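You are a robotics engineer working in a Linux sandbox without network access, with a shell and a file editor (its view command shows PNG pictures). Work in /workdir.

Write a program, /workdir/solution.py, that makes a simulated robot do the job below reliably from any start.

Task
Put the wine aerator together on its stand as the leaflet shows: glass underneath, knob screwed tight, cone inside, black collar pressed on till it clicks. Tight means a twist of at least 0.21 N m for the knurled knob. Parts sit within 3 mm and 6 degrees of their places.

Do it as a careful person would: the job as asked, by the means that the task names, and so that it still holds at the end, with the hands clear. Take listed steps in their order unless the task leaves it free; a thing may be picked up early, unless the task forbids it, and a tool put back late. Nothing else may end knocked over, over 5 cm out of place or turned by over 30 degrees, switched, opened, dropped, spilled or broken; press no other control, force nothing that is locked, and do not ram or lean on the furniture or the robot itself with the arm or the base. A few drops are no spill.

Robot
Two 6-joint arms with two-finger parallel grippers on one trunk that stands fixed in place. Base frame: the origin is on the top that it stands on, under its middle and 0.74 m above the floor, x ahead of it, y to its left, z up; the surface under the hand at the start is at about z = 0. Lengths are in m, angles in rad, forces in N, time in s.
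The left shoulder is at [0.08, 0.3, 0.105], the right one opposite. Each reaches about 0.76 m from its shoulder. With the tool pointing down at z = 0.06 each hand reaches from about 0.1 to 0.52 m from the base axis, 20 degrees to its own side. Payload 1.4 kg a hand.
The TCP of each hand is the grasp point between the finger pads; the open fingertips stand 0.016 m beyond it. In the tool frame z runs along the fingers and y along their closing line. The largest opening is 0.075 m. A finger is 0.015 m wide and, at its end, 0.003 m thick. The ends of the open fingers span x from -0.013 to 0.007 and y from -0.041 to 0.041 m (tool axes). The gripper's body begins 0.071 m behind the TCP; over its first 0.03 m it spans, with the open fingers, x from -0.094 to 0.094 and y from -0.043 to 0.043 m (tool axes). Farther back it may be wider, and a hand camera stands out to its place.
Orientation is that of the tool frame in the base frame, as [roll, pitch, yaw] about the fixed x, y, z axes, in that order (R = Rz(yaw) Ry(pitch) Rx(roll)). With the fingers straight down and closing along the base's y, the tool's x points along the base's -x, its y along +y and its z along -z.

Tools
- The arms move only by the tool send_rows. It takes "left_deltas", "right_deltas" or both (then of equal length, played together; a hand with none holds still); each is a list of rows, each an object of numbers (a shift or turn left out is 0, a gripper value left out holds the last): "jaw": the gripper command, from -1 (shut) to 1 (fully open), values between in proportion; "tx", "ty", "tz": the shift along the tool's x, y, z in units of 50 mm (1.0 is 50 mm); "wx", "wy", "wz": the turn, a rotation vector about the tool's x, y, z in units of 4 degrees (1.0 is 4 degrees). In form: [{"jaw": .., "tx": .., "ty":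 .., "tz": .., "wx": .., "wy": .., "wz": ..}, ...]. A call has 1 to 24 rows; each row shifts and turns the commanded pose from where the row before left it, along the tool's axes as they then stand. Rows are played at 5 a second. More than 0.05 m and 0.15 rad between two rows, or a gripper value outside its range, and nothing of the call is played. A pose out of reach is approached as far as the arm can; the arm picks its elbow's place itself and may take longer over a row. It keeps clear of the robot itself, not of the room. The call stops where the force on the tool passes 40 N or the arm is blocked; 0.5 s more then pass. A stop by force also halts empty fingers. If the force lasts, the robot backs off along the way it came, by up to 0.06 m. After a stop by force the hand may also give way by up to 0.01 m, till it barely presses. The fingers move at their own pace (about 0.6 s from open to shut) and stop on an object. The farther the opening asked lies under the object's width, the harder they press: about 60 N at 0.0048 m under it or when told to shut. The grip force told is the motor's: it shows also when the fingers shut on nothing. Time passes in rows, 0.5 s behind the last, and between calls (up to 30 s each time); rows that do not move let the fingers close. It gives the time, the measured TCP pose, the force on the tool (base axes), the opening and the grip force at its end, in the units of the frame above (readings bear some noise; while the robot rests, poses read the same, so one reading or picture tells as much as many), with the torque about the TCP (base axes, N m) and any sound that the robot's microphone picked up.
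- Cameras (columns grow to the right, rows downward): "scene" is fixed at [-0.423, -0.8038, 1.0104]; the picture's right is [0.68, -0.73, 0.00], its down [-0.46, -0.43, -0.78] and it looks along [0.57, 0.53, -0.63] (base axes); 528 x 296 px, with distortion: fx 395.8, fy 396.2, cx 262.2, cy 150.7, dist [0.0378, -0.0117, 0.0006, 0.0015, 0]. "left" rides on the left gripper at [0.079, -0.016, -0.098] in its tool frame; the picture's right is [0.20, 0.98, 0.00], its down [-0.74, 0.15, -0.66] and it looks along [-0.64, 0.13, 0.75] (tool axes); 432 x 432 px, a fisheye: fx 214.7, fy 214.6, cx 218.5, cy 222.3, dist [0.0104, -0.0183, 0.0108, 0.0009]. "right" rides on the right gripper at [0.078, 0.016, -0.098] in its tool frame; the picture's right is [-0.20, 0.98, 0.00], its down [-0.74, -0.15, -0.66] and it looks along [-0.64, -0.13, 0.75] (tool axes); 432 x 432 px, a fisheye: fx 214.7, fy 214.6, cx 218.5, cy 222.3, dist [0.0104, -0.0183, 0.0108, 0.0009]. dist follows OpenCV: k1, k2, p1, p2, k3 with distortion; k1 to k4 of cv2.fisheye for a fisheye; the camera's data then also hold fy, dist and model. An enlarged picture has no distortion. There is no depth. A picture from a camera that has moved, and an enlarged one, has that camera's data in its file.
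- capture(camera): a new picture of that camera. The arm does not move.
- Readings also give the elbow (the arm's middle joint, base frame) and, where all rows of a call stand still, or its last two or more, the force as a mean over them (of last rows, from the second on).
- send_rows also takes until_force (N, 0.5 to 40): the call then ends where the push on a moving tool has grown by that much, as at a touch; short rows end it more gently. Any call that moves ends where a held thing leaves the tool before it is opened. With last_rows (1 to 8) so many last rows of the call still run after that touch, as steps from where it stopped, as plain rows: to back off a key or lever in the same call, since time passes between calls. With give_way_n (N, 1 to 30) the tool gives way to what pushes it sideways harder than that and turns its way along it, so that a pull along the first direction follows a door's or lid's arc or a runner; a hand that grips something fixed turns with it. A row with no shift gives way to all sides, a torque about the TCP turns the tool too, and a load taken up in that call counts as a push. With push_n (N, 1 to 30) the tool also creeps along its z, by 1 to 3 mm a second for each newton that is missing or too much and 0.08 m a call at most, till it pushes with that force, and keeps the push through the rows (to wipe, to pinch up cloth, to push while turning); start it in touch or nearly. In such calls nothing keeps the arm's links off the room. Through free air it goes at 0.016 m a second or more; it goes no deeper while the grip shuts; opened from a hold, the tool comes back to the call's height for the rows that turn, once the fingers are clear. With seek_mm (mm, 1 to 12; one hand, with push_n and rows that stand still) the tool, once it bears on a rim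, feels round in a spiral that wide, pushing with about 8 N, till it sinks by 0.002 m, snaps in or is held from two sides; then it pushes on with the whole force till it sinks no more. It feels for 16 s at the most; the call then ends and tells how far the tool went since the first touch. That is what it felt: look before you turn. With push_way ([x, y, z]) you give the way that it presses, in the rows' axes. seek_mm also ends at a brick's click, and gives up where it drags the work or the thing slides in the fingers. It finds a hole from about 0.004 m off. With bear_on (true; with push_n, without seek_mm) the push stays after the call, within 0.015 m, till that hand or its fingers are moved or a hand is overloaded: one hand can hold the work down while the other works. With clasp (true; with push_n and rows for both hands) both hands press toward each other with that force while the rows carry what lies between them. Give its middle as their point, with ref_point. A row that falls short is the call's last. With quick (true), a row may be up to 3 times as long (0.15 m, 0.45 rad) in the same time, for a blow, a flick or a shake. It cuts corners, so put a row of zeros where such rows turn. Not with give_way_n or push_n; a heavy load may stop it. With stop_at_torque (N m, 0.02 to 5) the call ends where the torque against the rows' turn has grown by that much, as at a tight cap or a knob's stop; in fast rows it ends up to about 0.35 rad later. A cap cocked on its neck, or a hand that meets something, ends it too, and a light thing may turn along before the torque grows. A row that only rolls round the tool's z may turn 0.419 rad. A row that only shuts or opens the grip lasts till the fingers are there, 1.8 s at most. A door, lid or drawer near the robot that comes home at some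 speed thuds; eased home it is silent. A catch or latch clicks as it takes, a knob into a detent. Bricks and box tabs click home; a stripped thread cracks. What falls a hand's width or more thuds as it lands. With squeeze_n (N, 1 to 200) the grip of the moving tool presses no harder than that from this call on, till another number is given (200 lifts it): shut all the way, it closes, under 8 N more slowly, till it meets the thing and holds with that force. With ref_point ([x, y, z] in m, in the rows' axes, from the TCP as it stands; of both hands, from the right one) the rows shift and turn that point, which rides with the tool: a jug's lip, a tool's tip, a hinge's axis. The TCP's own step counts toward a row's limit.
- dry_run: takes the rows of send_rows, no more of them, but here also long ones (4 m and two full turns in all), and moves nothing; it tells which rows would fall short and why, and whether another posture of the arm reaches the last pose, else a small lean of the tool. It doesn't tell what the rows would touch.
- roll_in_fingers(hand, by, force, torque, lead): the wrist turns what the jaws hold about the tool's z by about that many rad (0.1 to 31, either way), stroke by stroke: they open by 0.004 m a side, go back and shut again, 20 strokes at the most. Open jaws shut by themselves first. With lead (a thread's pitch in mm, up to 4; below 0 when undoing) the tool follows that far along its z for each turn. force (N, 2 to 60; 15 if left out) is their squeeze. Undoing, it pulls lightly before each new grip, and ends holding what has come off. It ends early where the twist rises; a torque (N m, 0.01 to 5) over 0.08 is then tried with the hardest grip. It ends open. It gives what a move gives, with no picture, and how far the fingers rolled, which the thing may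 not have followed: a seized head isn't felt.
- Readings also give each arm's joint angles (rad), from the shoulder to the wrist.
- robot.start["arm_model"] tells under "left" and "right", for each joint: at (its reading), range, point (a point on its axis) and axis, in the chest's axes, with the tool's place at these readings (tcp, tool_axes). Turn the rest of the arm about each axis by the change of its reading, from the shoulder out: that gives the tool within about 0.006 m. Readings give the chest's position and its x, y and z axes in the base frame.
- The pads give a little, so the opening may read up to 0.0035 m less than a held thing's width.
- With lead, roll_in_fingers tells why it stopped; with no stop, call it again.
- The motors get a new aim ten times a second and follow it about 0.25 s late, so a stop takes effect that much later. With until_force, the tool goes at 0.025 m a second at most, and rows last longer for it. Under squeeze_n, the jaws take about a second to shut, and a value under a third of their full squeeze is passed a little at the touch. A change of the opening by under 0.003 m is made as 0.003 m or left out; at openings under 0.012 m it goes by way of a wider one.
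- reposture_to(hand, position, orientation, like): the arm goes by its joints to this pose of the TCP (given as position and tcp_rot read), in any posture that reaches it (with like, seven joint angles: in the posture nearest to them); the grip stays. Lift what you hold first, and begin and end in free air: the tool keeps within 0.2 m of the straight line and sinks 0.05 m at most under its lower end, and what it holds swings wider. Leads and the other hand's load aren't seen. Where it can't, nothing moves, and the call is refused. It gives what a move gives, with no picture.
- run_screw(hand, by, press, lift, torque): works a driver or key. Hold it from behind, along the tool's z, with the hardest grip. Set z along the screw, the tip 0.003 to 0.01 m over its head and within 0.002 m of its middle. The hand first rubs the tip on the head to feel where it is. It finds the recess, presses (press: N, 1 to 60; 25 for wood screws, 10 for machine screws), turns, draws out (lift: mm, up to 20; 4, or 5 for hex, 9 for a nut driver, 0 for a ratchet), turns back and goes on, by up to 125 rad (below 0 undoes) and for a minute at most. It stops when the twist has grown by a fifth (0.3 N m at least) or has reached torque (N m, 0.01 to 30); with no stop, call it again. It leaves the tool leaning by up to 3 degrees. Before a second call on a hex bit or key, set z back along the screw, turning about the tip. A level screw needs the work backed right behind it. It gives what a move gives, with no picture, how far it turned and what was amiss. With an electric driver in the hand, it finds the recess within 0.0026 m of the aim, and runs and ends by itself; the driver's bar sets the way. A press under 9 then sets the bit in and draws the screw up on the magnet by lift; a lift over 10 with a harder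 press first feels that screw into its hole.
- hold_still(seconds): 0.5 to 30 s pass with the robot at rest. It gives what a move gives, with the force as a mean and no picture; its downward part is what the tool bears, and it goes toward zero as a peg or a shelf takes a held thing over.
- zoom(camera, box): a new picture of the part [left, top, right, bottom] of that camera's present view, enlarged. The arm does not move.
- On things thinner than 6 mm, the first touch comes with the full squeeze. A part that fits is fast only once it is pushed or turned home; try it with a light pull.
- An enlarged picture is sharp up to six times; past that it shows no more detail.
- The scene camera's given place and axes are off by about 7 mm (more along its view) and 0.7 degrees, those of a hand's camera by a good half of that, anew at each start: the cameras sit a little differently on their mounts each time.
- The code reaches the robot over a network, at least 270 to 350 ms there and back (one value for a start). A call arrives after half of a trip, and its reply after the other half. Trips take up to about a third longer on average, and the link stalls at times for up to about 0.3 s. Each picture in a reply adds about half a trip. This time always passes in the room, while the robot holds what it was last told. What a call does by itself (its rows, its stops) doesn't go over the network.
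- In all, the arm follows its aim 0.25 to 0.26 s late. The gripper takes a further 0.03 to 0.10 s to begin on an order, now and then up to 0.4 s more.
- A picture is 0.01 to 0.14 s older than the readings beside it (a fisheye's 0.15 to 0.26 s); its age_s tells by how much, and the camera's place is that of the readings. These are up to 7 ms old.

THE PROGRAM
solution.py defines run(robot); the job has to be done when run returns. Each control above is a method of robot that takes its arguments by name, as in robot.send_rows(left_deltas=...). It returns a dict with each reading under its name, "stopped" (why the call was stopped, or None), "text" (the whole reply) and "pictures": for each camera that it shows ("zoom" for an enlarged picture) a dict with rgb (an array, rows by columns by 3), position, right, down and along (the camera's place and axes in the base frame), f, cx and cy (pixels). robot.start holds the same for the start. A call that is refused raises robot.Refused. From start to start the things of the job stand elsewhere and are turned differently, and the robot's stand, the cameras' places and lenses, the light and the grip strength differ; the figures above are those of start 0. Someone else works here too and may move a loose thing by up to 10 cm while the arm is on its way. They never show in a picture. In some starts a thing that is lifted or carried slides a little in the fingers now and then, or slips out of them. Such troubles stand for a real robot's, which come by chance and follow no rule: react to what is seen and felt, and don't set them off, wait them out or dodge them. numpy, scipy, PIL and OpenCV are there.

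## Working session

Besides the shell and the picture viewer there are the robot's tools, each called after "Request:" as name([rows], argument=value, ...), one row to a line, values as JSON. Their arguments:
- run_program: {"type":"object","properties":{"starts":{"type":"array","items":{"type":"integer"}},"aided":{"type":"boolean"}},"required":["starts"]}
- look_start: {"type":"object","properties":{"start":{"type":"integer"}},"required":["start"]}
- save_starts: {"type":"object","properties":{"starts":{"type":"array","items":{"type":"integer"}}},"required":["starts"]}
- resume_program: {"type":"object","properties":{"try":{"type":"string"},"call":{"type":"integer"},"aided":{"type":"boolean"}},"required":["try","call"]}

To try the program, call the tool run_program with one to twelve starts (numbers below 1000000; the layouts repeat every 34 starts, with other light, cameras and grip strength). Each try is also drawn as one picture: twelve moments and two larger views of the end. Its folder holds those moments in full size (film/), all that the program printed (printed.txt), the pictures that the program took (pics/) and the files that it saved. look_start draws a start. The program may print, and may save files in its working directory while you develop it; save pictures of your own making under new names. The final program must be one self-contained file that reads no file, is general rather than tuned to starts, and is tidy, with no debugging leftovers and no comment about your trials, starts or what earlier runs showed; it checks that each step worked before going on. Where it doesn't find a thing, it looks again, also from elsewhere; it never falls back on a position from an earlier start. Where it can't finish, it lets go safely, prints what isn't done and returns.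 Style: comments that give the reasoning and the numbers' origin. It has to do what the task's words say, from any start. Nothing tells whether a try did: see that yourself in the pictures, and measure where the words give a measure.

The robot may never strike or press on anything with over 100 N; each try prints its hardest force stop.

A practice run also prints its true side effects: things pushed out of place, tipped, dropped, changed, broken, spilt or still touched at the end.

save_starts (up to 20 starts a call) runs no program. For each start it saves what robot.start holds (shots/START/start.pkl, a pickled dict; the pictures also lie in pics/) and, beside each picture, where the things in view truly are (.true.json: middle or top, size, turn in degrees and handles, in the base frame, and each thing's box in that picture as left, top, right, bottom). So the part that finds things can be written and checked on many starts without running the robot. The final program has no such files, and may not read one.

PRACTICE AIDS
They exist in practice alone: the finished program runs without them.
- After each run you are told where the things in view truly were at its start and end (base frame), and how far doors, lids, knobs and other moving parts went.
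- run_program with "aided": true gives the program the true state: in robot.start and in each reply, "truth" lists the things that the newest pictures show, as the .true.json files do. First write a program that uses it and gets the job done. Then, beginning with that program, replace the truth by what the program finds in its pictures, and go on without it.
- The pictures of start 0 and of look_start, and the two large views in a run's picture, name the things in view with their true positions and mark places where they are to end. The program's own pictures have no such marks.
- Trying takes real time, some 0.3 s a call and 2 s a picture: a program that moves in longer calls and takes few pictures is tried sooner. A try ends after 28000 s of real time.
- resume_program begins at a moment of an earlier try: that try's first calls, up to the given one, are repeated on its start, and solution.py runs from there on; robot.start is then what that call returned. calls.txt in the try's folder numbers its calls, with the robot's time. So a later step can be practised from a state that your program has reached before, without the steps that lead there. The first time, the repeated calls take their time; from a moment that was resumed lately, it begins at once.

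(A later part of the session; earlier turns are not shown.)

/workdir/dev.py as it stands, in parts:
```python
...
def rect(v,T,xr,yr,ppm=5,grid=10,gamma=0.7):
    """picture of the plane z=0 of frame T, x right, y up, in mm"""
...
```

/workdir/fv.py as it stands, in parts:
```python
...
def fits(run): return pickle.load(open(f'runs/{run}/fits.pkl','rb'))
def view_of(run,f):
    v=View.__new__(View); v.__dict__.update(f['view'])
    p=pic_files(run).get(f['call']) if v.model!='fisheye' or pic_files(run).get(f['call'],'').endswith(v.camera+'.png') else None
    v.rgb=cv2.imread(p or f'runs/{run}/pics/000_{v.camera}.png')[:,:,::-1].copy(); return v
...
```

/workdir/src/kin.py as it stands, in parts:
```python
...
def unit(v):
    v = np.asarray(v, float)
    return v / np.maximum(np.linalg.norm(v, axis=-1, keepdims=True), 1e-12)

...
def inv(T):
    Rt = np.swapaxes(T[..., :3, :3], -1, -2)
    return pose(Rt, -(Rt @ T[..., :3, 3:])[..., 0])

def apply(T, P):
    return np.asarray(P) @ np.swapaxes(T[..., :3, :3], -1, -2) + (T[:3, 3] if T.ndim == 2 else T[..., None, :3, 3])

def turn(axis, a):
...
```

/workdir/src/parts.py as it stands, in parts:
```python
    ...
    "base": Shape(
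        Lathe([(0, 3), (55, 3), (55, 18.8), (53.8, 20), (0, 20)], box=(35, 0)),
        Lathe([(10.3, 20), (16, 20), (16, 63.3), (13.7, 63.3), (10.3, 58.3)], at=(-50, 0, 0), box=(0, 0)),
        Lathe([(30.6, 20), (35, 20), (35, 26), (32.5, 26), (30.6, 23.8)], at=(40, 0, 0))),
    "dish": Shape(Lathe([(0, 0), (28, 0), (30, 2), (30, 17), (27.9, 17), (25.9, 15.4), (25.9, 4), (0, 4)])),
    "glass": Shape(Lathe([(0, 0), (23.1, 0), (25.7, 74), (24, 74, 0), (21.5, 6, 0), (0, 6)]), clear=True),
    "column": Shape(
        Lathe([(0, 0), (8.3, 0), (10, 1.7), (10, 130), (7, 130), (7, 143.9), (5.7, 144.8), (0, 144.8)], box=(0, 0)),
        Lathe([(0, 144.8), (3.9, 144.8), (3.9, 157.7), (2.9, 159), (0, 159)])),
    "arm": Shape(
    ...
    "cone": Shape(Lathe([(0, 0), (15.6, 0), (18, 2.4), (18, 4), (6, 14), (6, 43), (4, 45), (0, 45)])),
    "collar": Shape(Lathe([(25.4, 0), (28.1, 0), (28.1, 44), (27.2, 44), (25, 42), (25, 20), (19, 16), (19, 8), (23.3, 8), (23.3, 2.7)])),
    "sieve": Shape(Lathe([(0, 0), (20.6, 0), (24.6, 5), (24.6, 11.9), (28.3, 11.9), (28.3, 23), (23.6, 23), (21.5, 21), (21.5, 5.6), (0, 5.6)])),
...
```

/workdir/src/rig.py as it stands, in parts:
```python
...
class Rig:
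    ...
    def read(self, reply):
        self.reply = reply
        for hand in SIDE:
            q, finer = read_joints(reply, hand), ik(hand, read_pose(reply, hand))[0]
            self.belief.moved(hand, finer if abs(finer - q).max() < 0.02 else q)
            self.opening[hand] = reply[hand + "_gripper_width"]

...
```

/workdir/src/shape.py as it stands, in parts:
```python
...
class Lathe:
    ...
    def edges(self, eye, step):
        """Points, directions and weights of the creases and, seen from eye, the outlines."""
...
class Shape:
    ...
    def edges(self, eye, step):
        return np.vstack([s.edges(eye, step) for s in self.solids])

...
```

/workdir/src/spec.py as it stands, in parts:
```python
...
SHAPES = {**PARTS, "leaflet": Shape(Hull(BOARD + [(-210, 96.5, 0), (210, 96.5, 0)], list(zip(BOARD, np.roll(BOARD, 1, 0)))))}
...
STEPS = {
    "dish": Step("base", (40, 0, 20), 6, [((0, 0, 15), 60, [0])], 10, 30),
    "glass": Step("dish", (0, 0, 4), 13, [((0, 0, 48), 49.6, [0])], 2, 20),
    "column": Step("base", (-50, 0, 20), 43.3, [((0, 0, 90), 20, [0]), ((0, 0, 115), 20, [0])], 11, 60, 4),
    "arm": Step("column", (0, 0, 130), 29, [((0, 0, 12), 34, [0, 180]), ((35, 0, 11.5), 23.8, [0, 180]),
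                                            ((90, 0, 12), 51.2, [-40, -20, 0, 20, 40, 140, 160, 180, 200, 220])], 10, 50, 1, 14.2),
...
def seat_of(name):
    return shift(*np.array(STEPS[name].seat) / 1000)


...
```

```bash
cd /workdir && export OMP_NUM_THREADS=1 OPENBLAS_NUM_THREADS=1; ulimit -v 2500000; python - <<'E'
s=open('src/parts.py').read()
s=s.replace("(28, 0), (30, 2), (30, 17), (27.9, 17), (25.9, 15.4), (25.9, 4)","(28.5, 0), (30, 1.5), (30, 17), (27.5, 17), (26, 15.5), (26, 4)")
s=s.replace("(23.1, 0), (25.7, 74)","(23.2, 0), (25.9, 74)")
s=s.replace("(8.3, 0), (10, 1.7), (10, 130), (7, 130), (7, 143.9), (5.7, 144.8), (0, 144.8)","(8.6, 0), (10, 1.4), (10, 130), (7, 130), (7, 144), (5.8, 145), (0, 145)")
s=s.replace("(0, 144.8), (3.9, 144.8), (3.9, 157.7), (2.9, 159)","(0, 145), (4, 145), (4, 157.8), (3, 159)")
s=s.replace("(28.1, 0), (28.1, 44)","(28, 0), (28, 44)")
open('src/parts.py','w').write(s)
E
timeout 80 python dims.py arm 0 0 029; timeout 100 python dims.py base 20 55 029; timeout 80 python dims.py collar 44 28 029; grep -v "fit[0-9]*@" runs/029_start6/log.txt | grep -A14 "plan collar" | head -24 | cut -c1-150;  grep collar runs/029_start6/log.txt | grep "fit[0-9]*@" | head -14 | cut -c1-130
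```

```text
31
25
base at 0.0 (0.0,3.5|0.0,0.2) (55.0,3.5|0.1,0.2) (55.0,19.3|0.1,0.1) (54.5,20.0|0.1,0.0) (0.0,20.0|0.0,0.0)
base at -50.1 (10.0,20.0|0.0,0.0) (16.0,20.0|0.0,0.0) (16.0,63.3|0.0,0.1) (14.1,63.3|0.0,0.1) (10.0,57.8|0.0,0.1)
base at 40.2 (30.6,20.0|0.0,0.0) (35.1,20.0|0.0,0.0) (35.1,25.9|0.0,0.1) (32.6,25.9|0.0,0.1) (30.6,23.9|0.0,0.1)
   q [0.33 0.54 0.46 0.47 0.52 0.5  0.58 0.49 0.55 0.54 0.42 0.49 0.35 0.3  0.47 0.51 0.31 0.44 0.51 0.52 0.67 0.4  0.53 0.48 0.44]
12
543 1433s cpu  74 plan collar 1.5 right False
566 1493s cpu  77 line up collar [-0.1 -1.3 -0.4] [-0.3 -0.2  0.2]
568 1497s cpu  77 line up collar [-0.8 -0.4  0.3] [-0.3 -0.  -0. ]
570 1502s cpu  77 line up collar [-0.6 -0.3  1.1] [-0.1  0.2  0. ]
572 1507s cpu  77 down collar 0 [ 0.9  1.4 10.3] [ 1.5 -0.9 -0.2]
Trouble with the collar: the collar stands on the rim of its seat
573 1512s cpu  77 plan collar 0.9 right False
580 1523s cpu  78 line up collar [-0.5 -0.1 -0. ] [-0.1  0.2  0.1]
582 1528s cpu  79 line up collar [-0.  -0.6 -0.3] [-0.   0.3 -0.1]
584 1532s cpu  79 down collar 0 [1.  2.5 9.7] [ 1.7 -0.5  0.1]
Trouble with the collar: the collar stands on the rim of its seat
585 1538s cpu  79 plan collar 0.9 right False
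592 1549s cpu  80 line up collar [-0.6 -0.2 -1.5] [-0.2  0.3  0.1]
594 1553s cpu  80 line up collar [-0.4 -0.4 -0.4] [ 0.3  0.2 -0.2]
596 1558s cpu  80 down collar 0 [1.9 2.3 9.6] [ 1.8 -0.7  0. ]
Trouble with the collar: the collar stands on the rim of its seat
597 1564s cpu  80 plan collar 0.9 right False
604 1575s cpu  81 line up collar [ 0.2 -1.  -0.2] [ 0.1  0.1 -0. ]
606 1579s cpu  82 line up collar [-1.4 -1.2 -0.7] [-0.2  0.2 -0. ]
608 1583s cpu  82 line up collar [-0.   0.4 -0. ] [ 0.1  0.2 -0. ]
610 1588s cpu  82 down collar 0 [0.8 1.5 8.3] [ 1.6 -0.4  0.1]
Trouble with the collar: the collar stands on the rim of its seat
611 1594s cpu  82 plan collar 0.9 right False
618 1604s cpu  83 line up collar [ 0.3  0.3 -0.4] [0.1 0.2 0. ]
      fit5@4 scene collar q=0.37 m=1.8 n=304 move [-5.5  7.7  3.8 -0.  -0.   0. ] vs truth [-5.  8.  4.]
      fit18@10 right collar q=0.34 m=1.4 n=180 move [ 2.6 -1.6  4.1 -0.3 -0.8  0.5] vs truth [1. 2. 4.]
      fit328@549 right collar q=0.33 m=4.3 n=691 move [-5.3 -4.9 -3.4 -0.   1.2 -0.3] vs truth [-13.  -3.  -3.]
      fit329@551 right collar q=0.27 m=0.6 n=805 move [-0.5 -0.6 -0.6 -0.   0.  -0. ] vs truth [-10.  -0.  -1.]
      fit330@553 right collar q=0.30 m=2.4 n=813 move [ 0.7  0.1 -1.3  0.1  0.  -0. ] vs truth [-9.  1. -1.]
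      fit331@555 right collar q=0.29 m=1.8 n=861 move [ 0.3 -0.1 -0.7  0.1 -0.  -0. ] vs truth [-9.  0. -1.]
      fit332@558 right collar q=0.30 m=0.3 n=802 move [-0.7  0.3 -0.1 -0.2  0.1  0. ] vs truth [-10.  -0.  -1.]
      fit333@561 right collar q=0.27 m=0.0 n=795 move [ 0.1 -0.  -0.  -0.  -0.1  0. ] vs truth [-4.  2.  2.]
      fit337@564 scene collar q=0.08 m=0.1 n=51 move [-0.1  0.1 -0.1 -0.  -0.   0. ] vs truth [-4. -1. -1.]
      fit339@566 right collar q=0.35 m=1.2 n=152 move [-0.5 -0.1  0.2  0.2  0.4  0. ] vs truth [-4. -1. -0.]
      fit341@568 right collar q=0.40 m=1.0 n=155 move [-0.4 -0.2  0.3  0.3  0.3  0. ] vs truth [-4. -1. -1.]
      fit343@570 right collar q=0.34 m=0.5 n=299 move [ 0.   0.3  0.   0.4 -0.2  0. ] vs truth [-3. -0. -1.]
      fit345@572 right collar q=0.31 m=1.6 n=584 move [ 0.3 -0.1 -0.2 -0.6 -0.2 -0. ] vs truth [-3. -2.  0.]
      fit346@575 right collar q=0.27 m=0.3 n=789 move [ 0.5 -0.1 -0.1 -0.2 -0.2 -0. ] vs truth [-3. -1. -1.]Traceback (most recent call last):
  File "/workdir/dims.py", line 63, in <module>
    sh=optimise(n,E,width=W)
  File "/workdir/dims.py", line 37, in optimise
    K=np.stack([(((s.edges(eye,step)[m,:3]-E[m,:3])@T[:3,:3].T)*Jt).sum(1)/1e-8 for s in var],1)
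                   ~~~~~~~~~~~~~~~~~^^^^^^
IndexError: boolean index did not match indexed array along axis 0; size of axis is 1664 but size of corresponding boolean axis is 1660
Traceback (most recent call last):
  File "/workdir/dims.py", line 63, in <module>
    sh=optimise(n,E,width=W)
  File "/workdir/dims.py", line 37, in optimise
    K=np.stack([(((s.edges(eye,step)[m,:3]-E[m,:3])@T[:3,:3].T)*Jt).sum(1)/1e-8 for s in var],1)
                   ~~~~~~~~~~~~~~~~~^^^^^^
IndexError: boolean index did not match indexed array along axis 0; size of axis is 452 but size of corresponding boolean axis is 450
```

View /workdir/tmp/a.png

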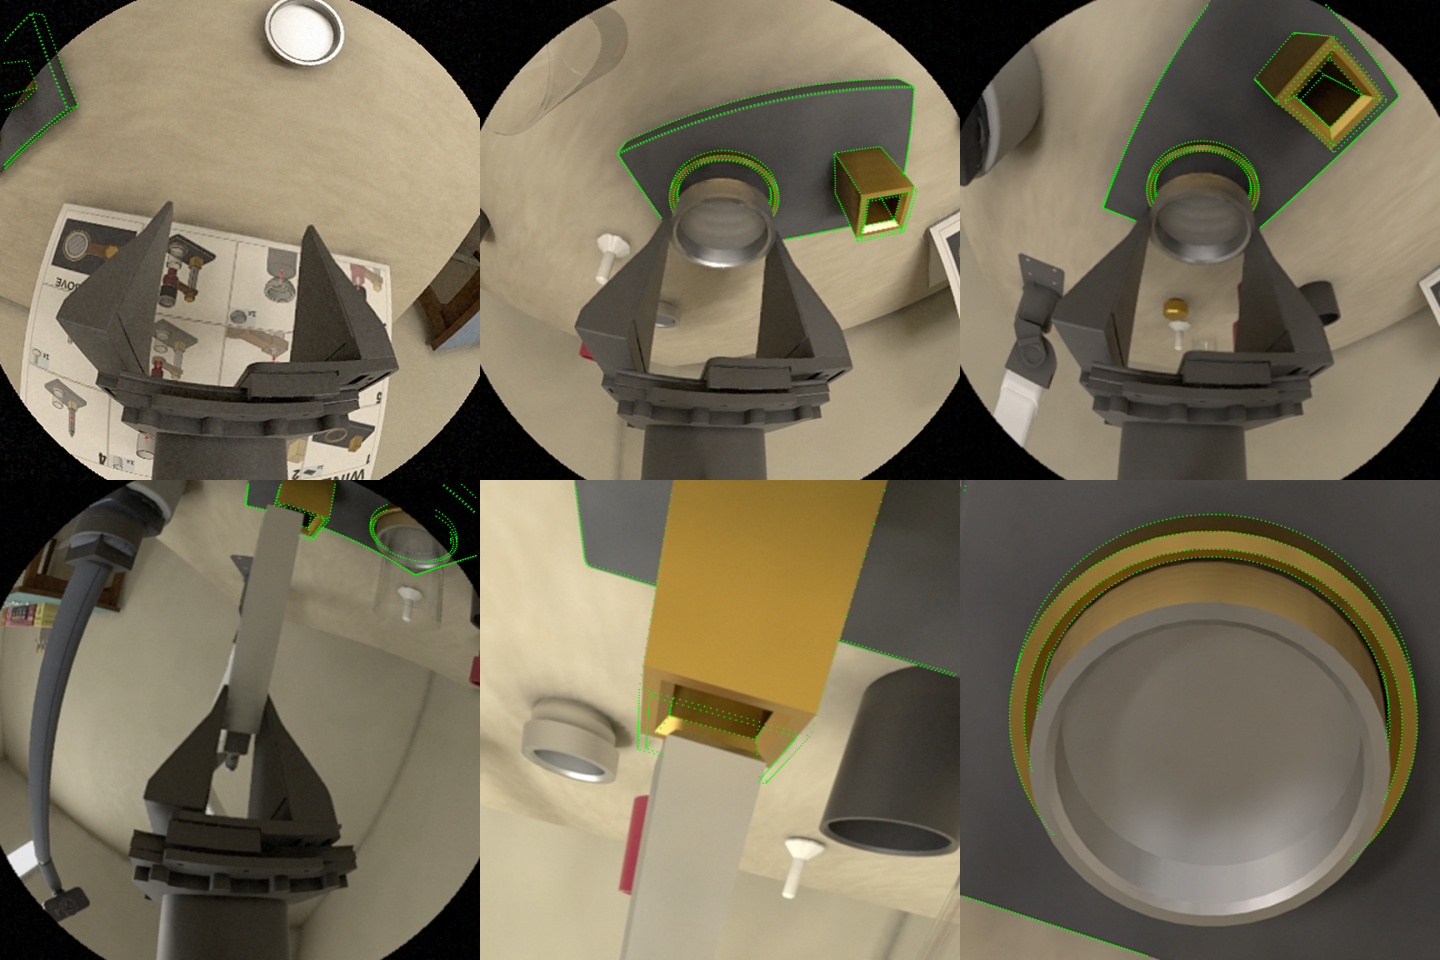

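```bash
cd /workdir && export OMP_NUM_THREADS=1 OPENBLAS_NUM_THREADS=1; ulimit -v 2500000; python - <<'E'
s=open('src/parts.py').read()
s=s.replace("(16, 63.3), (13.7, 63.3), (10.3, 58.3)","(16, 60), (12.5, 60), (10.3, 57.8)").replace("(55, 18.8), (53.8, 20)","(55, 19.2), (54.2, 20)")
open('src/parts.py','w').write(s)
s=open('dims.py').read()
s=s.replace("            W,u,nn=","            if any(len(s.edges(eye,step))!=len(E) for s in var): keep.append((np.zeros((6,6)),np.zeros(6),np.zeros((6,len(P))))); d.setdefault('q',0); continue\n            W,u,nn=")
open('dims.py','w').write(s)
E
timeout 100 python dims.py arm 0 0 029; cp tmp/a.png tmp/b.png; timeout 130 python dims.py base 20,60 55 029; timeout 80 python dims.py collar 44 28 029; python - <<'E'
import cv2,numpy as np
cv2.imwrite('tmp/a.png',cv2.resize(np.vstack([cv2.imread('tmp/a.png'),cv2.imread('tmp/b.png')[:480]]),None,fx=1,fy=1))
E
```

```text
31
arm at 0.0 (8.4,-0.0|0.1,0.0) (16.9,-0.0|0.1,0.0) (16.9,16.4|0.1,0.1) (8.6,16.4|0.0,0.1) (7.1,14.9|0.0,0.1) (7.1,1.5|0.0,0.1)
arm at 42.0 (0.0,0.0|0.0,0.0) (11.9,0.0|0.0,0.0) (11.9,15.4|0.0,0.1) (0.0,15.4|0.0,0.1)
arm at 89.6 (15.1,-0.0|0.1,0.0) (25.8,-0.0|0.1,0.0) (25.8,16.4|0.1,0.1) (17.1,16.4|0.1,0.1) (15.1,14.4|0.1,0.1)
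   q [0.58 0.62 0.54 0.59 0.57 0.51 0.62 0.53 0.51 0.52 0.69 0.69 0.5  0.63 0.57 0.47 0.52 0.56 0.56 0.55 0.49 0.6  0.59 0.58 0.61 0.56 0.5  0.62 0.52 0.5  0.39]
25
base at 0.0 (0.0,3.7|0.0,0.2) (54.8,3.7|0.1,0.2) (54.8,19.8|0.1,0.0) (54.7,20.0|0.1,0.0) (0.0,20.0|0.0,0.0)
base at -50.1 (10.1,20.0|0.0,0.0) (16.1,20.0|0.0,0.0) (16.1,60.0|0.0,0.0) (12.7,60.0|0.0,0.0) (10.1,57.6|0.0,0.1)
base at 40.2 (30.5,20.0|0.0,0.0) (35.0,20.0|0.0,0.0) (35.0,26.0|0.0,0.1) (32.5,26.0|0.0,0.1) (30.5,23.9|0.0,0.1)
   q [0.33 0.59 0.58 0.46 0.55 0.58 0.6  0.69 0.63 0.64 0.71 0.52 0.42 0.69 0.55 0.52 0.64 0.65 0.71 0.58 0.62 0.63 0.72 0.63 0.47]
12
collar at 0.0 (25.1,0.5|0.7,0.1) (28.0,0.5|0.1,0.1) (28.0,44.0|0.1,0.0) (27.9,44.0|0.1,0.0) (24.9,42.4|0.1,0.0) (24.9,20.3|0.1,0.2) (19.4,16.5|0.6,0.7) (19.4,8.0|0.6,0.8) (23.2,8.0|0.8,0.8) (23.2,2.6|0.8,0.9)
   q [0.49 0.48 0.36 0.49 0.5  0.39 0.69 0.67 0.44 0.52 0.52 0.39]
```

View /workdir/tmp/a.png

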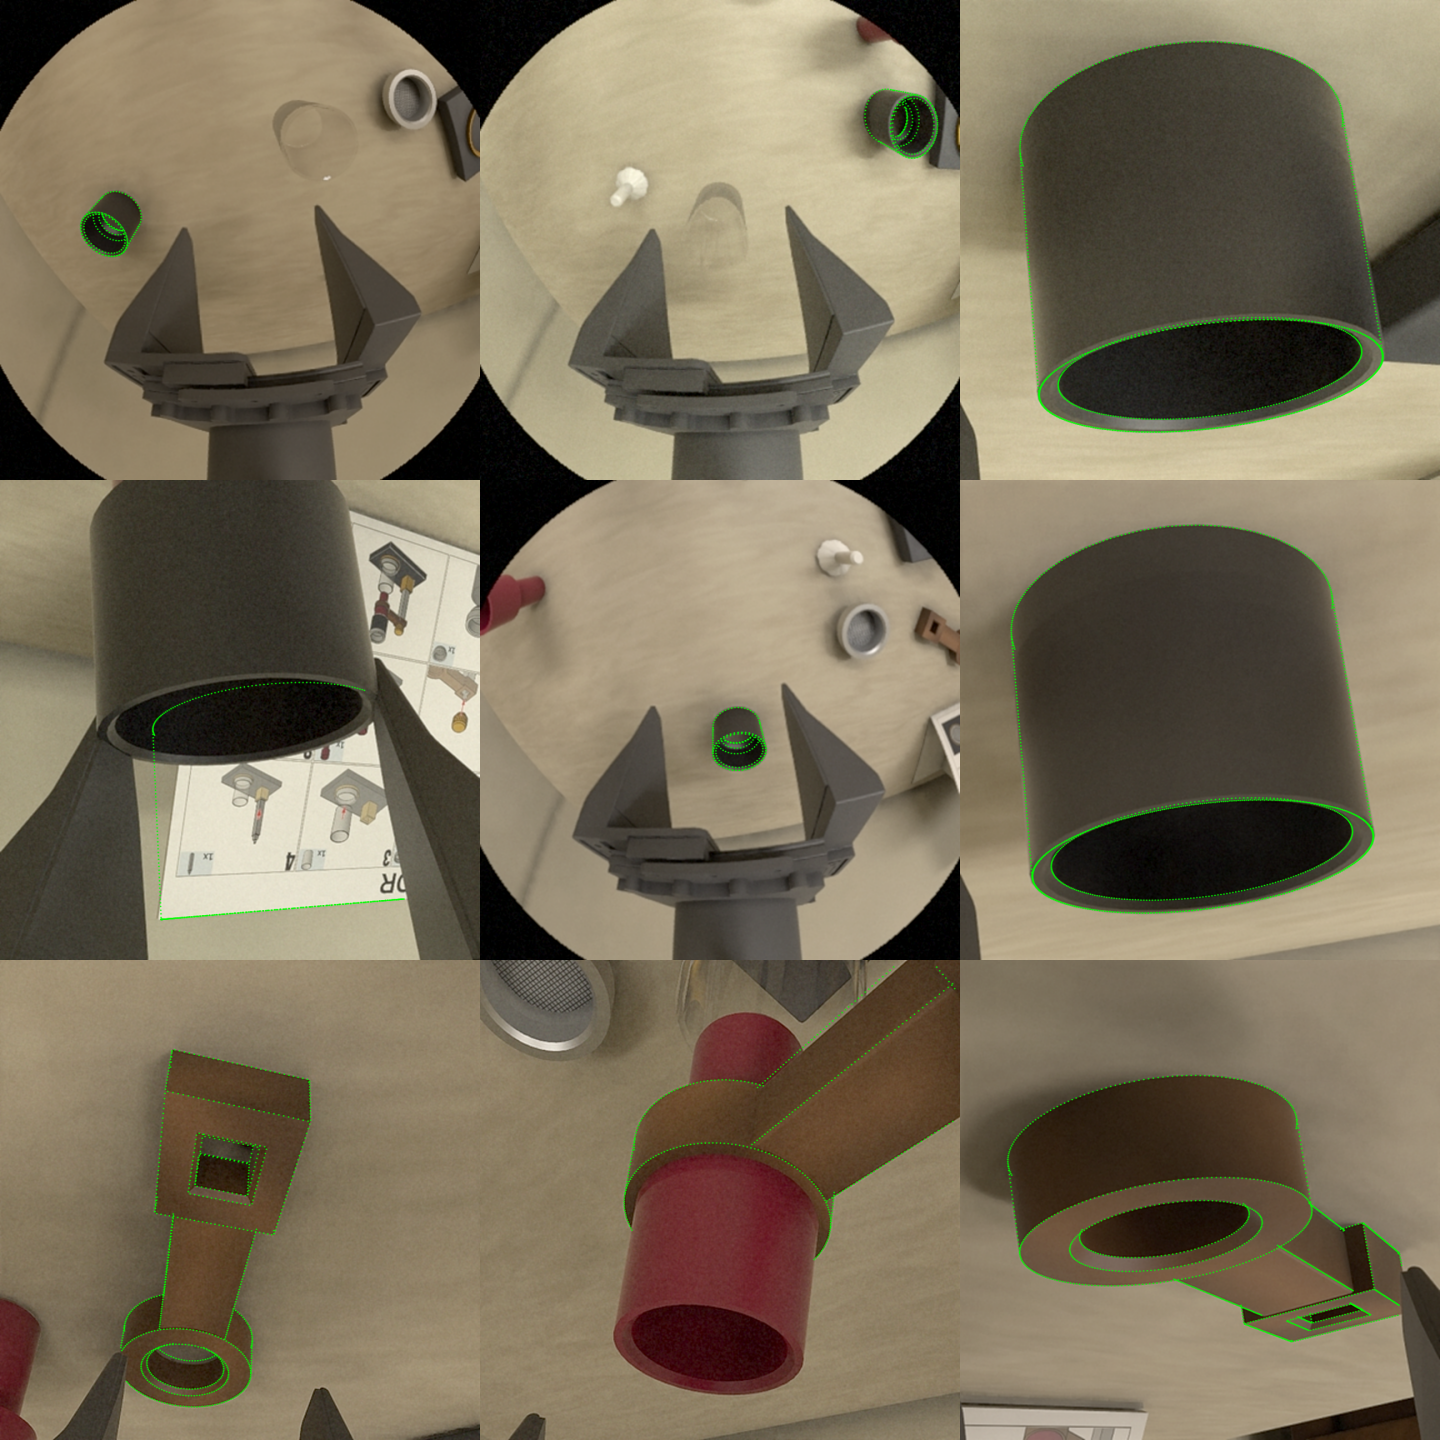

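```bash
cd /workdir && export OMP_NUM_THREADS=1 OPENBLAS_NUM_THREADS=1; ulimit -v 2500000; cat > rel.py <<'E'
"""rel.py run part lo hi: believed and true offset of the part's middle from its seat, per picture"""
from fv import *
run,n,lo,hi=sys.argv[1],sys.argv[2],int(sys.argv[3]),int(sys.argv[4]); on=STEPS[n].on
for i,f in enumerate(fits(run)):
    if f['name']==n and lo<=f['call']<=hi:
        t=f['truth']; S=apply(f['things'][on]@seat_of(n),SHAPES[n].middle)-apply(f['things'][on],SHAPES[on].middle)
        bel=apply(f['T'],SHAPES[n].middle)-apply(f['things'][on],SHAPES[on].middle)-S; tr=np.subtract(t[n]['centre'],t[on]['centre'])-S
        ray=unit(f['T'][:3,3]-f['view']['T'][:3,3])
        print(i,f['call'],f['view']['camera'],'q%.2f'%f['q'],'bel',(bel*1000).round(1),'true',(tr*1000).round(1),'tilt',t[n]['tilt'],t[on]['tilt'],'ray',ray.round(1))
E
python rel.py 029_start6 collar 560 600; grep -v "fit[0-9]*@" runs/029_start5/log.txt | grep -A400 "plan collar" | cut -c1-210 | head -30
```

```text
333 561 right q0.27 bel [ 0.1 -0.8 36.2] true [ 0.8 -0.8 32.5] tilt 1 1 ray [ 0.5  0.7 -0.4]
337 564 scene q0.08 bel [ 0.1 -2.  33.1] true [ 0.8 -0.8 32.5] tilt 1 1 ray [ 0.7 -0.6 -0.5]
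339 566 right q0.35 bel [ 0.1  1.  25. ] true [ 0.8  2.2 23.5] tilt 1 1 ray [ 0.5  0.7 -0.4]
341 568 right q0.40 bel [ 0.8  0.1 24.3] true [ 1.9  1.2 23.5] tilt 1 1 ray [ 0.5  0.7 -0.4]
343 570 right q0.34 bel [ 0.6  0.3 10.4] true [0.9 1.2 9.5] tilt 1 1 ray [ 0.5  0.7 -0.4]
345 572 right q0.31 bel [ 0.6  0.8 10.3] true [0.9 2.2 8.5] tilt 3 1 ray [ 0.6  0.7 -0.4]
346 575 right q0.27 bel [-0.  -0.  38.4] true [-0.1  0.2 37.5] tilt 1 1 ray [ 0.5  0.7 -0.4]
350 578 scene q0.10 bel [ 0.1 -1.6 37.9] true [-0.1  0.1 37.5] tilt 1 1 ray [ 0.7 -0.6 -0.5]
352 580 right q0.32 bel [ 0.4  0.  24.6] true [ 0.9  2.1 23.5] tilt 1 1 ray [ 0.6  0.7 -0.4]
354 582 right q0.28 bel [-0.   0.6 11.8] true [-0.1  2.1 11.5] tilt 1 1 ray [ 0.5  0.7 -0.4]
356 584 right q0.31 bel [0.7 1.8 9.7] true [0.9 3.1 8.5] tilt 3 1 ray [ 0.5  0.7 -0.4]
357 587 right q0.27 bel [-0.5 -0.8 38.8] true [-1.1  1.1 37.5] tilt 1 1 ray [ 0.5  0.7 -0.4]
361 590 scene q0.05 bel [-1.  -1.1 38.8] true [-1.1  1.1 37.5] tilt 1 1 ray [ 0.7 -0.6 -0.5]
363 592 right q0.34 bel [ 0.4  0.  26. ] true [ 0.9  2.1 24.5] tilt 1 1 ray [ 0.6  0.7 -0.4]
365 594 right q0.30 bel [ 0.3  0.5 11.9] true [-0.1  2.1 11.5] tilt 1 1 ray [ 0.5  0.7 -0.4]
367 596 right q0.32 bel [1.5 1.7 9.6] true [1.9 3.1 8.5] tilt 3 1 ray [ 0.6  0.7 -0.4]
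368 599 right q0.27 bel [ 0.5 -0.2 39. ] true [-0.1  1.1 38.5] tilt 1 1 ray [ 0.6  0.7 -0.4]
613 1534s cpu  79 plan collar 1.0 right False
   TEXT 614 stops so far: 1, the hardest at 41 N
   TEXT 615 stops so far: 1, the hardest at 41 N
   TEXT 616 stops so far: 1, the hardest at 41 N
   TEXT 618 stops so far: 1, the hardest at 41 N
   TEXT 620 stops so far: 1, the hardest at 41 N
   TEXT 622 stops so far: 1, the hardest at 41 N
   TEXT 624 stops so far: 1, the hardest at 41 N
   TEXT 625 stops so far: 1, the hardest at 41 N
   TEXT 627 stops so far: 1, the hardest at 41 N
   TEXT 628 stops so far: 1, the hardest at 41 N
Trouble with the collar: the body is not where it was
   LOST body last [ 0.353 -0.016  0.113] {'name': 'aerator body', 'centre': [0.36, -0.009, 0.159], 'size': [0.046, 0.046, 0.086], 'yaw': 5.0, 'tilt': 1, 'foot_top_z': [0.115, 0.202]}
   LOST cone last [ 0.355 -0.014  0.167] {'name': 'spreader cone', 'centre': [0.361, -0.008, 0.192], 'size': [0.036, 0.036, 0.045], 'yaw': -146.0, 'tilt': 1, 'foot_top_z': [0.17, 0.215]}
637 1577s cpu  81 plan collar 0.5 right False
   TEXT 638 stops so far: 1, the hardest at 41 N
   TEXT 646 stops so far: 1, the hardest at 41 N
   MOVED 649 cone [0.361, -0.008, 0.192] -> [0.356, -0.015, 0.195] -146.0 -147.0 tilt 14
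649 1597s cpu  84 line up collar [ -4.3  -5.8 -12.6] [-2.3  1.4 -0.1]
   TEXT 650 stops so far: 1, the hardest at 41 N
653 1603s cpu  84 line up collar [ -3.9  -5.3 -12.5] [-2.3  1.6 -0.2]
   TEXT 654 stops so far: 1, the hardest at 41 N
657 1608s cpu  85 line up collar [ -3.7  -5.4 -11.9] [-2.3  1.8 -0.1]
   TEXT 658 stops so far: 1, the hardest at 41 N
661 1614s cpu  85 line up collar [ -3.4  -5.3 -11.3] [-2.4  1.4  0. ]
   TEXT 662 stops so far: 1, the hardest at 41 N
665 1620s cpu  86 line up collar [ -2.8  -5.3 -10.8] [-2.1  1.4 -0.2]
   MOVED 666 cone [0.356, -0.015, 0.195] -> [0.352, -0.02, 0.197] -147.0 -147.0 tilt 27
   TEXT 666 stops so far: 1, the hardest at 41 N
Trouble with the collar: the collar can't be lined up with its seat
```

```bash
cd /workdir && export OMP_NUM_THREADS=1 OPENBLAS_NUM_THREADS=1; ulimit -v 2500000; cat > t14.py <<'E'
from fv import *
F=fits('029_start6'); ims=[]
for i in (331,332):
    f=F[i]; v=view_of('029_start6',f); T=f['T']; eye=apply(inv(T),v.T[:3,3]); a=np.arctan2(eye[1],eye[0])
    P=T@turn(2,a+np.pi/2)@turn(0,np.pi/2)
    ims.append(rect(v,P,(-34,34),(-12,56),10,10,.55))
cv2.imwrite('tmp/a.png',np.hstack(ims)[:,:,::-1])
E
python t14.py; grep -v "fit[0-9]*@" runs/029_start5/log.txt | grep -v "stops so far" | grep -v stroke | cut -c1-210 | sed -n '8,200p' | grep -v "line up" | head -60
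```

```text
 64  153s cpu  19 down glass 7.0 [-1.1 -0.9  6.7] [-0.1 -0.1  0.2]
 66  158s cpu  19 down glass 0 [1.1 0.9 1.3] [ 0.3 -0.5 -0.1]
 70  169s cpu  20 seated? glass [0.2 0.5 0.8] [ 0.2 -0.5 -0. ]
 70  169s cpu  20 plan column 4.5 left False
   MOVED 75 column [0.256, 0.236, 0.01] -> [0.186, 0.223, 0.01] 87.0 67.0 tilt 90
Trouble with the column: the column is not where it was
   LOST column last [0.259 0.311 0.01 ] {'name': 'square column', 'centre': [0.186, 0.223, 0.01], 'size': [0.02, 0.02, 0.159], 'yaw': 67.0, 'tilt': 90, 'foot_top_z': [0.0, 0.02]}
 82  191s cpu  21 plan column 4.5 left False
Trouble with the column: the column is not where it was
   LOST column last [0.217 0.296 0.01 ] {'name': 'square column', 'centre': [0.186, 0.223, 0.01], 'size': [0.02, 0.02, 0.159], 'yaw': 67.0, 'tilt': 90, 'foot_top_z': [0.0, 0.02]}
 91  201s cpu  22 plan column 4.5 left False
Trouble with the column: the column is not where it was
   LOST column last [0.217 0.296 0.01 ] {'name': 'square column', 'centre': [0.186, 0.223, 0.01], 'size': [0.02, 0.02, 0.159], 'yaw': 67.0, 'tilt': 90, 'foot_top_z': [0.0, 0.02]}
100  210s cpu  23 plan column 4.5 left False
Trouble with the column: the column is not where it was
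   LOST column last [0.217 0.296 0.01 ] {'name': 'square column', 'centre': [0.186, 0.223, 0.01], 'size': [0.02, 0.02, 0.159], 'yaw': 67.0, 'tilt': 90, 'foot_top_z': [0.0, 0.02]}
109  220s cpu  24 plan column 4.5 left False
Trouble with the column: the column is not where it was
   LOST column last [0.217 0.296 0.01 ] {'name': 'square column', 'centre': [0.186, 0.223, 0.01], 'size': [0.02, 0.02, 0.159], 'yaw': 67.0, 'tilt': 90, 'foot_top_z': [0.0, 0.02]}
116  229s cpu  25 plan column 4.5 left False
Trouble with the column: the column is not where it was
   LOST column last [0.217 0.296 0.01 ] {'name': 'square column', 'centre': [0.186, 0.223, 0.01], 'size': [0.02, 0.02, 0.159], 'yaw': 67.0, 'tilt': 90, 'foot_top_z': [0.0, 0.02]}
125  237s cpu  26 plan column 4.5 left False
Trouble with the column: the left arm stopped: stopped in row 3 (left hand): the force on the tool passed its limit at 41 N (the readings are from after the stop); the commanded pose is now the measured one
138  271s cpu  27 plan column 4.5 left False
   MOVED 145 column [0.186, 0.223, 0.01] -> [0.175, 0.224, 0.01] 67.0 11.0 tilt 90
164  328s cpu  31 down column 37.3 [ 1.5 -0.3 38.5] [-0.1 -0.  -0. ]
166  333s cpu  31 down column 23.3 [ 0.6 -3.  38.1] [-1.9 -0.5 -1.2]
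170  344s cpu  31 seated? column [ 0.1 -0.   2.4] [ 0.1 -0.3 -1.2]
170  344s cpu  32 plan column 2.1 right False
196  410s cpu  36 down column 37.3 [ 0.6 -0.1 37.4] [-0.  -0.1 -0.3]
198  416s cpu  36 down column 23.3 [ 0.2 -0.1 22.8] [-0.  -0.  -0.1]
200  421s cpu  37 down column 9.3 [-0.1 -0.2  9. ] [-0.   0.1 -0.2]
202  426s cpu  37 down column 0 [-0.  -0.2  0.4] [ 0.  -0.1 -0.1]
206  437s cpu  37 seated? column [0.1 0.  0.2] [-0.1  0.2  0.1]
206  437s cpu  39 plan arm 4.7 left False
235  517s cpu  42 down arm 8.8 [ 0.6  0.4 10.2] [-0.3 -0.1  0.3]
237  522s cpu  43 down arm 0 [0.4 0.1 0.8] [-0.2 -0.1  0. ]
241  532s cpu  43 seated? arm [-0.9 -0.  -0.3] [ 0.2  1.1 -0.3]
241  532s cpu  43 plan knob 0.5 right False
267  602s cpu  46 down knob 0 [0.2 0.1 1.1] [0.  0.  0.1]
271  612s cpu  47 seated? knob [-0.1  0.   0. ] [-0.5  0.1 -0. ]
513 1289s cpu  65 plan body 0.5 left False
540 1359s cpu  68 down body 44.2 [ 1.7 -1.2 42.1] [ 0.  -0.3 -0.1]
542 1365s cpu  69 down body 30.2 [ 1.5 -1.2 28.2] [-0.1 -0.2  0.1]
544 1370s cpu  69 down body 16.2 [ 1.7 -1.  14.4] [ 0.  -0.3 -0.1]
546 1376s cpu  69 down body 0 [ 1.8 -1.3 -0.4] [-0.  -0.4 -0.1]
550 1387s cpu  70 seated? body [ 0.8 -0.8 -0.7] [ 0.2  0.5 -0. ]
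550 1387s cpu  70 plan cone 1.1 right False
578 1456s cpu  73 down cone 26.0 [-0.7 -1.6 31.1] [ 0.3 -0.6 -0.2]
Trouble with the cone: the cone stands on the rim of its seat
579 1462s cpu  73 plan cone 0.4 right False
593 1486s cpu  75 down cone 26.0 [ 0.8 -0.  30.2] [ 2.5 -3.5  0.3]
Trouble with the cone: the cone stands on the rim of its seat
594 1493s cpu  75 plan cone 0.8 right False
605 1513s cpu  77 down cone 26.0 [-0.4 -1.5 24.6] [-0.3  0.5 -0.2]
607 1519s cpu  77 down cone 12.0 [-1.4 -0.8  8.3] [-0.5  0.5 -0.1]
609 1524s cpu  78 down cone 0 [-1.5 -0.5  3.6] [ 0.6 -0.4 -0.2]
613 1534s cpu  78 seated? cone [-0.5  0.6 -0. ] [-0.4 -0.2 -0. ]
613 1534s cpu  79 plan collar 1.0 right False
```

View /workdir/tmp/a.png

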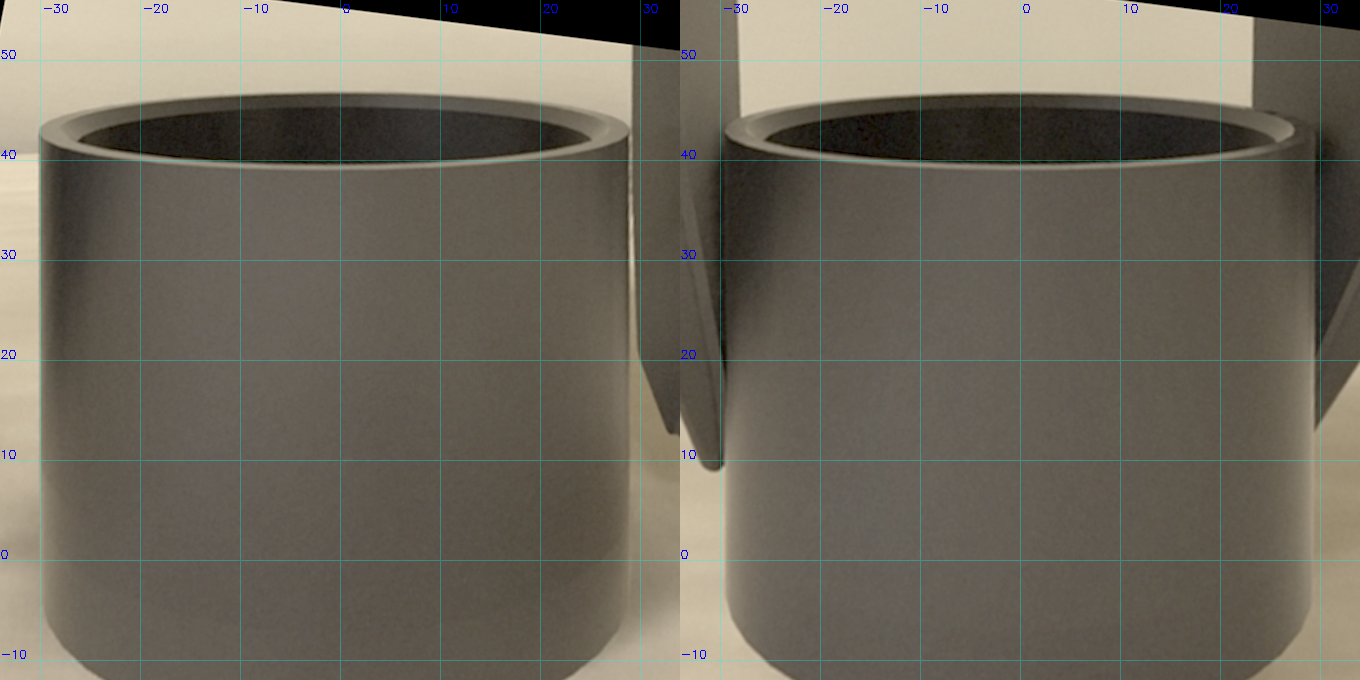

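```bash
cd /workdir && ls && wc -l src/*.py exp/*.py
```

```text
dev.py
dims.py
exp
fing.py
fv.py
lay.py
mk.sh
mock.py
pics
rel.py
runs
sheet.py
shots
solution.py
src
start0
survey.py
t.py
t10.py
t11.py
t12.py
t13.py
t14.py
t2.py
t3.py
t4.py
t5.py
t6.py
t7.py
t8.py
t9.py
tmp
  106 src/belief.py
   87 src/body.py
   43 src/cam.py
   35 src/find.py
  169 src/fit.py
  304 src/job.py
  121 src/kin.py
   21 src/parts.py
  310 src/plan.py
  179 src/rig.py
  118 src/shape.py
   70 src/spec.py
   49 exp/common.py
   21 exp/e1.py
   26 exp/e10.py
   25 exp/e11.py
    7 exp/e12.py
   24 exp/e2.py
   16 exp/e3.py
   18 exp/e4.py
   18 exp/e5.py
   27 exp/e6.py
   32 exp/e7.py
   19 exp/e8.py
   15 exp/e9.py
   95 exp/harness.py
    9 exp/util.py
 1964 total
```

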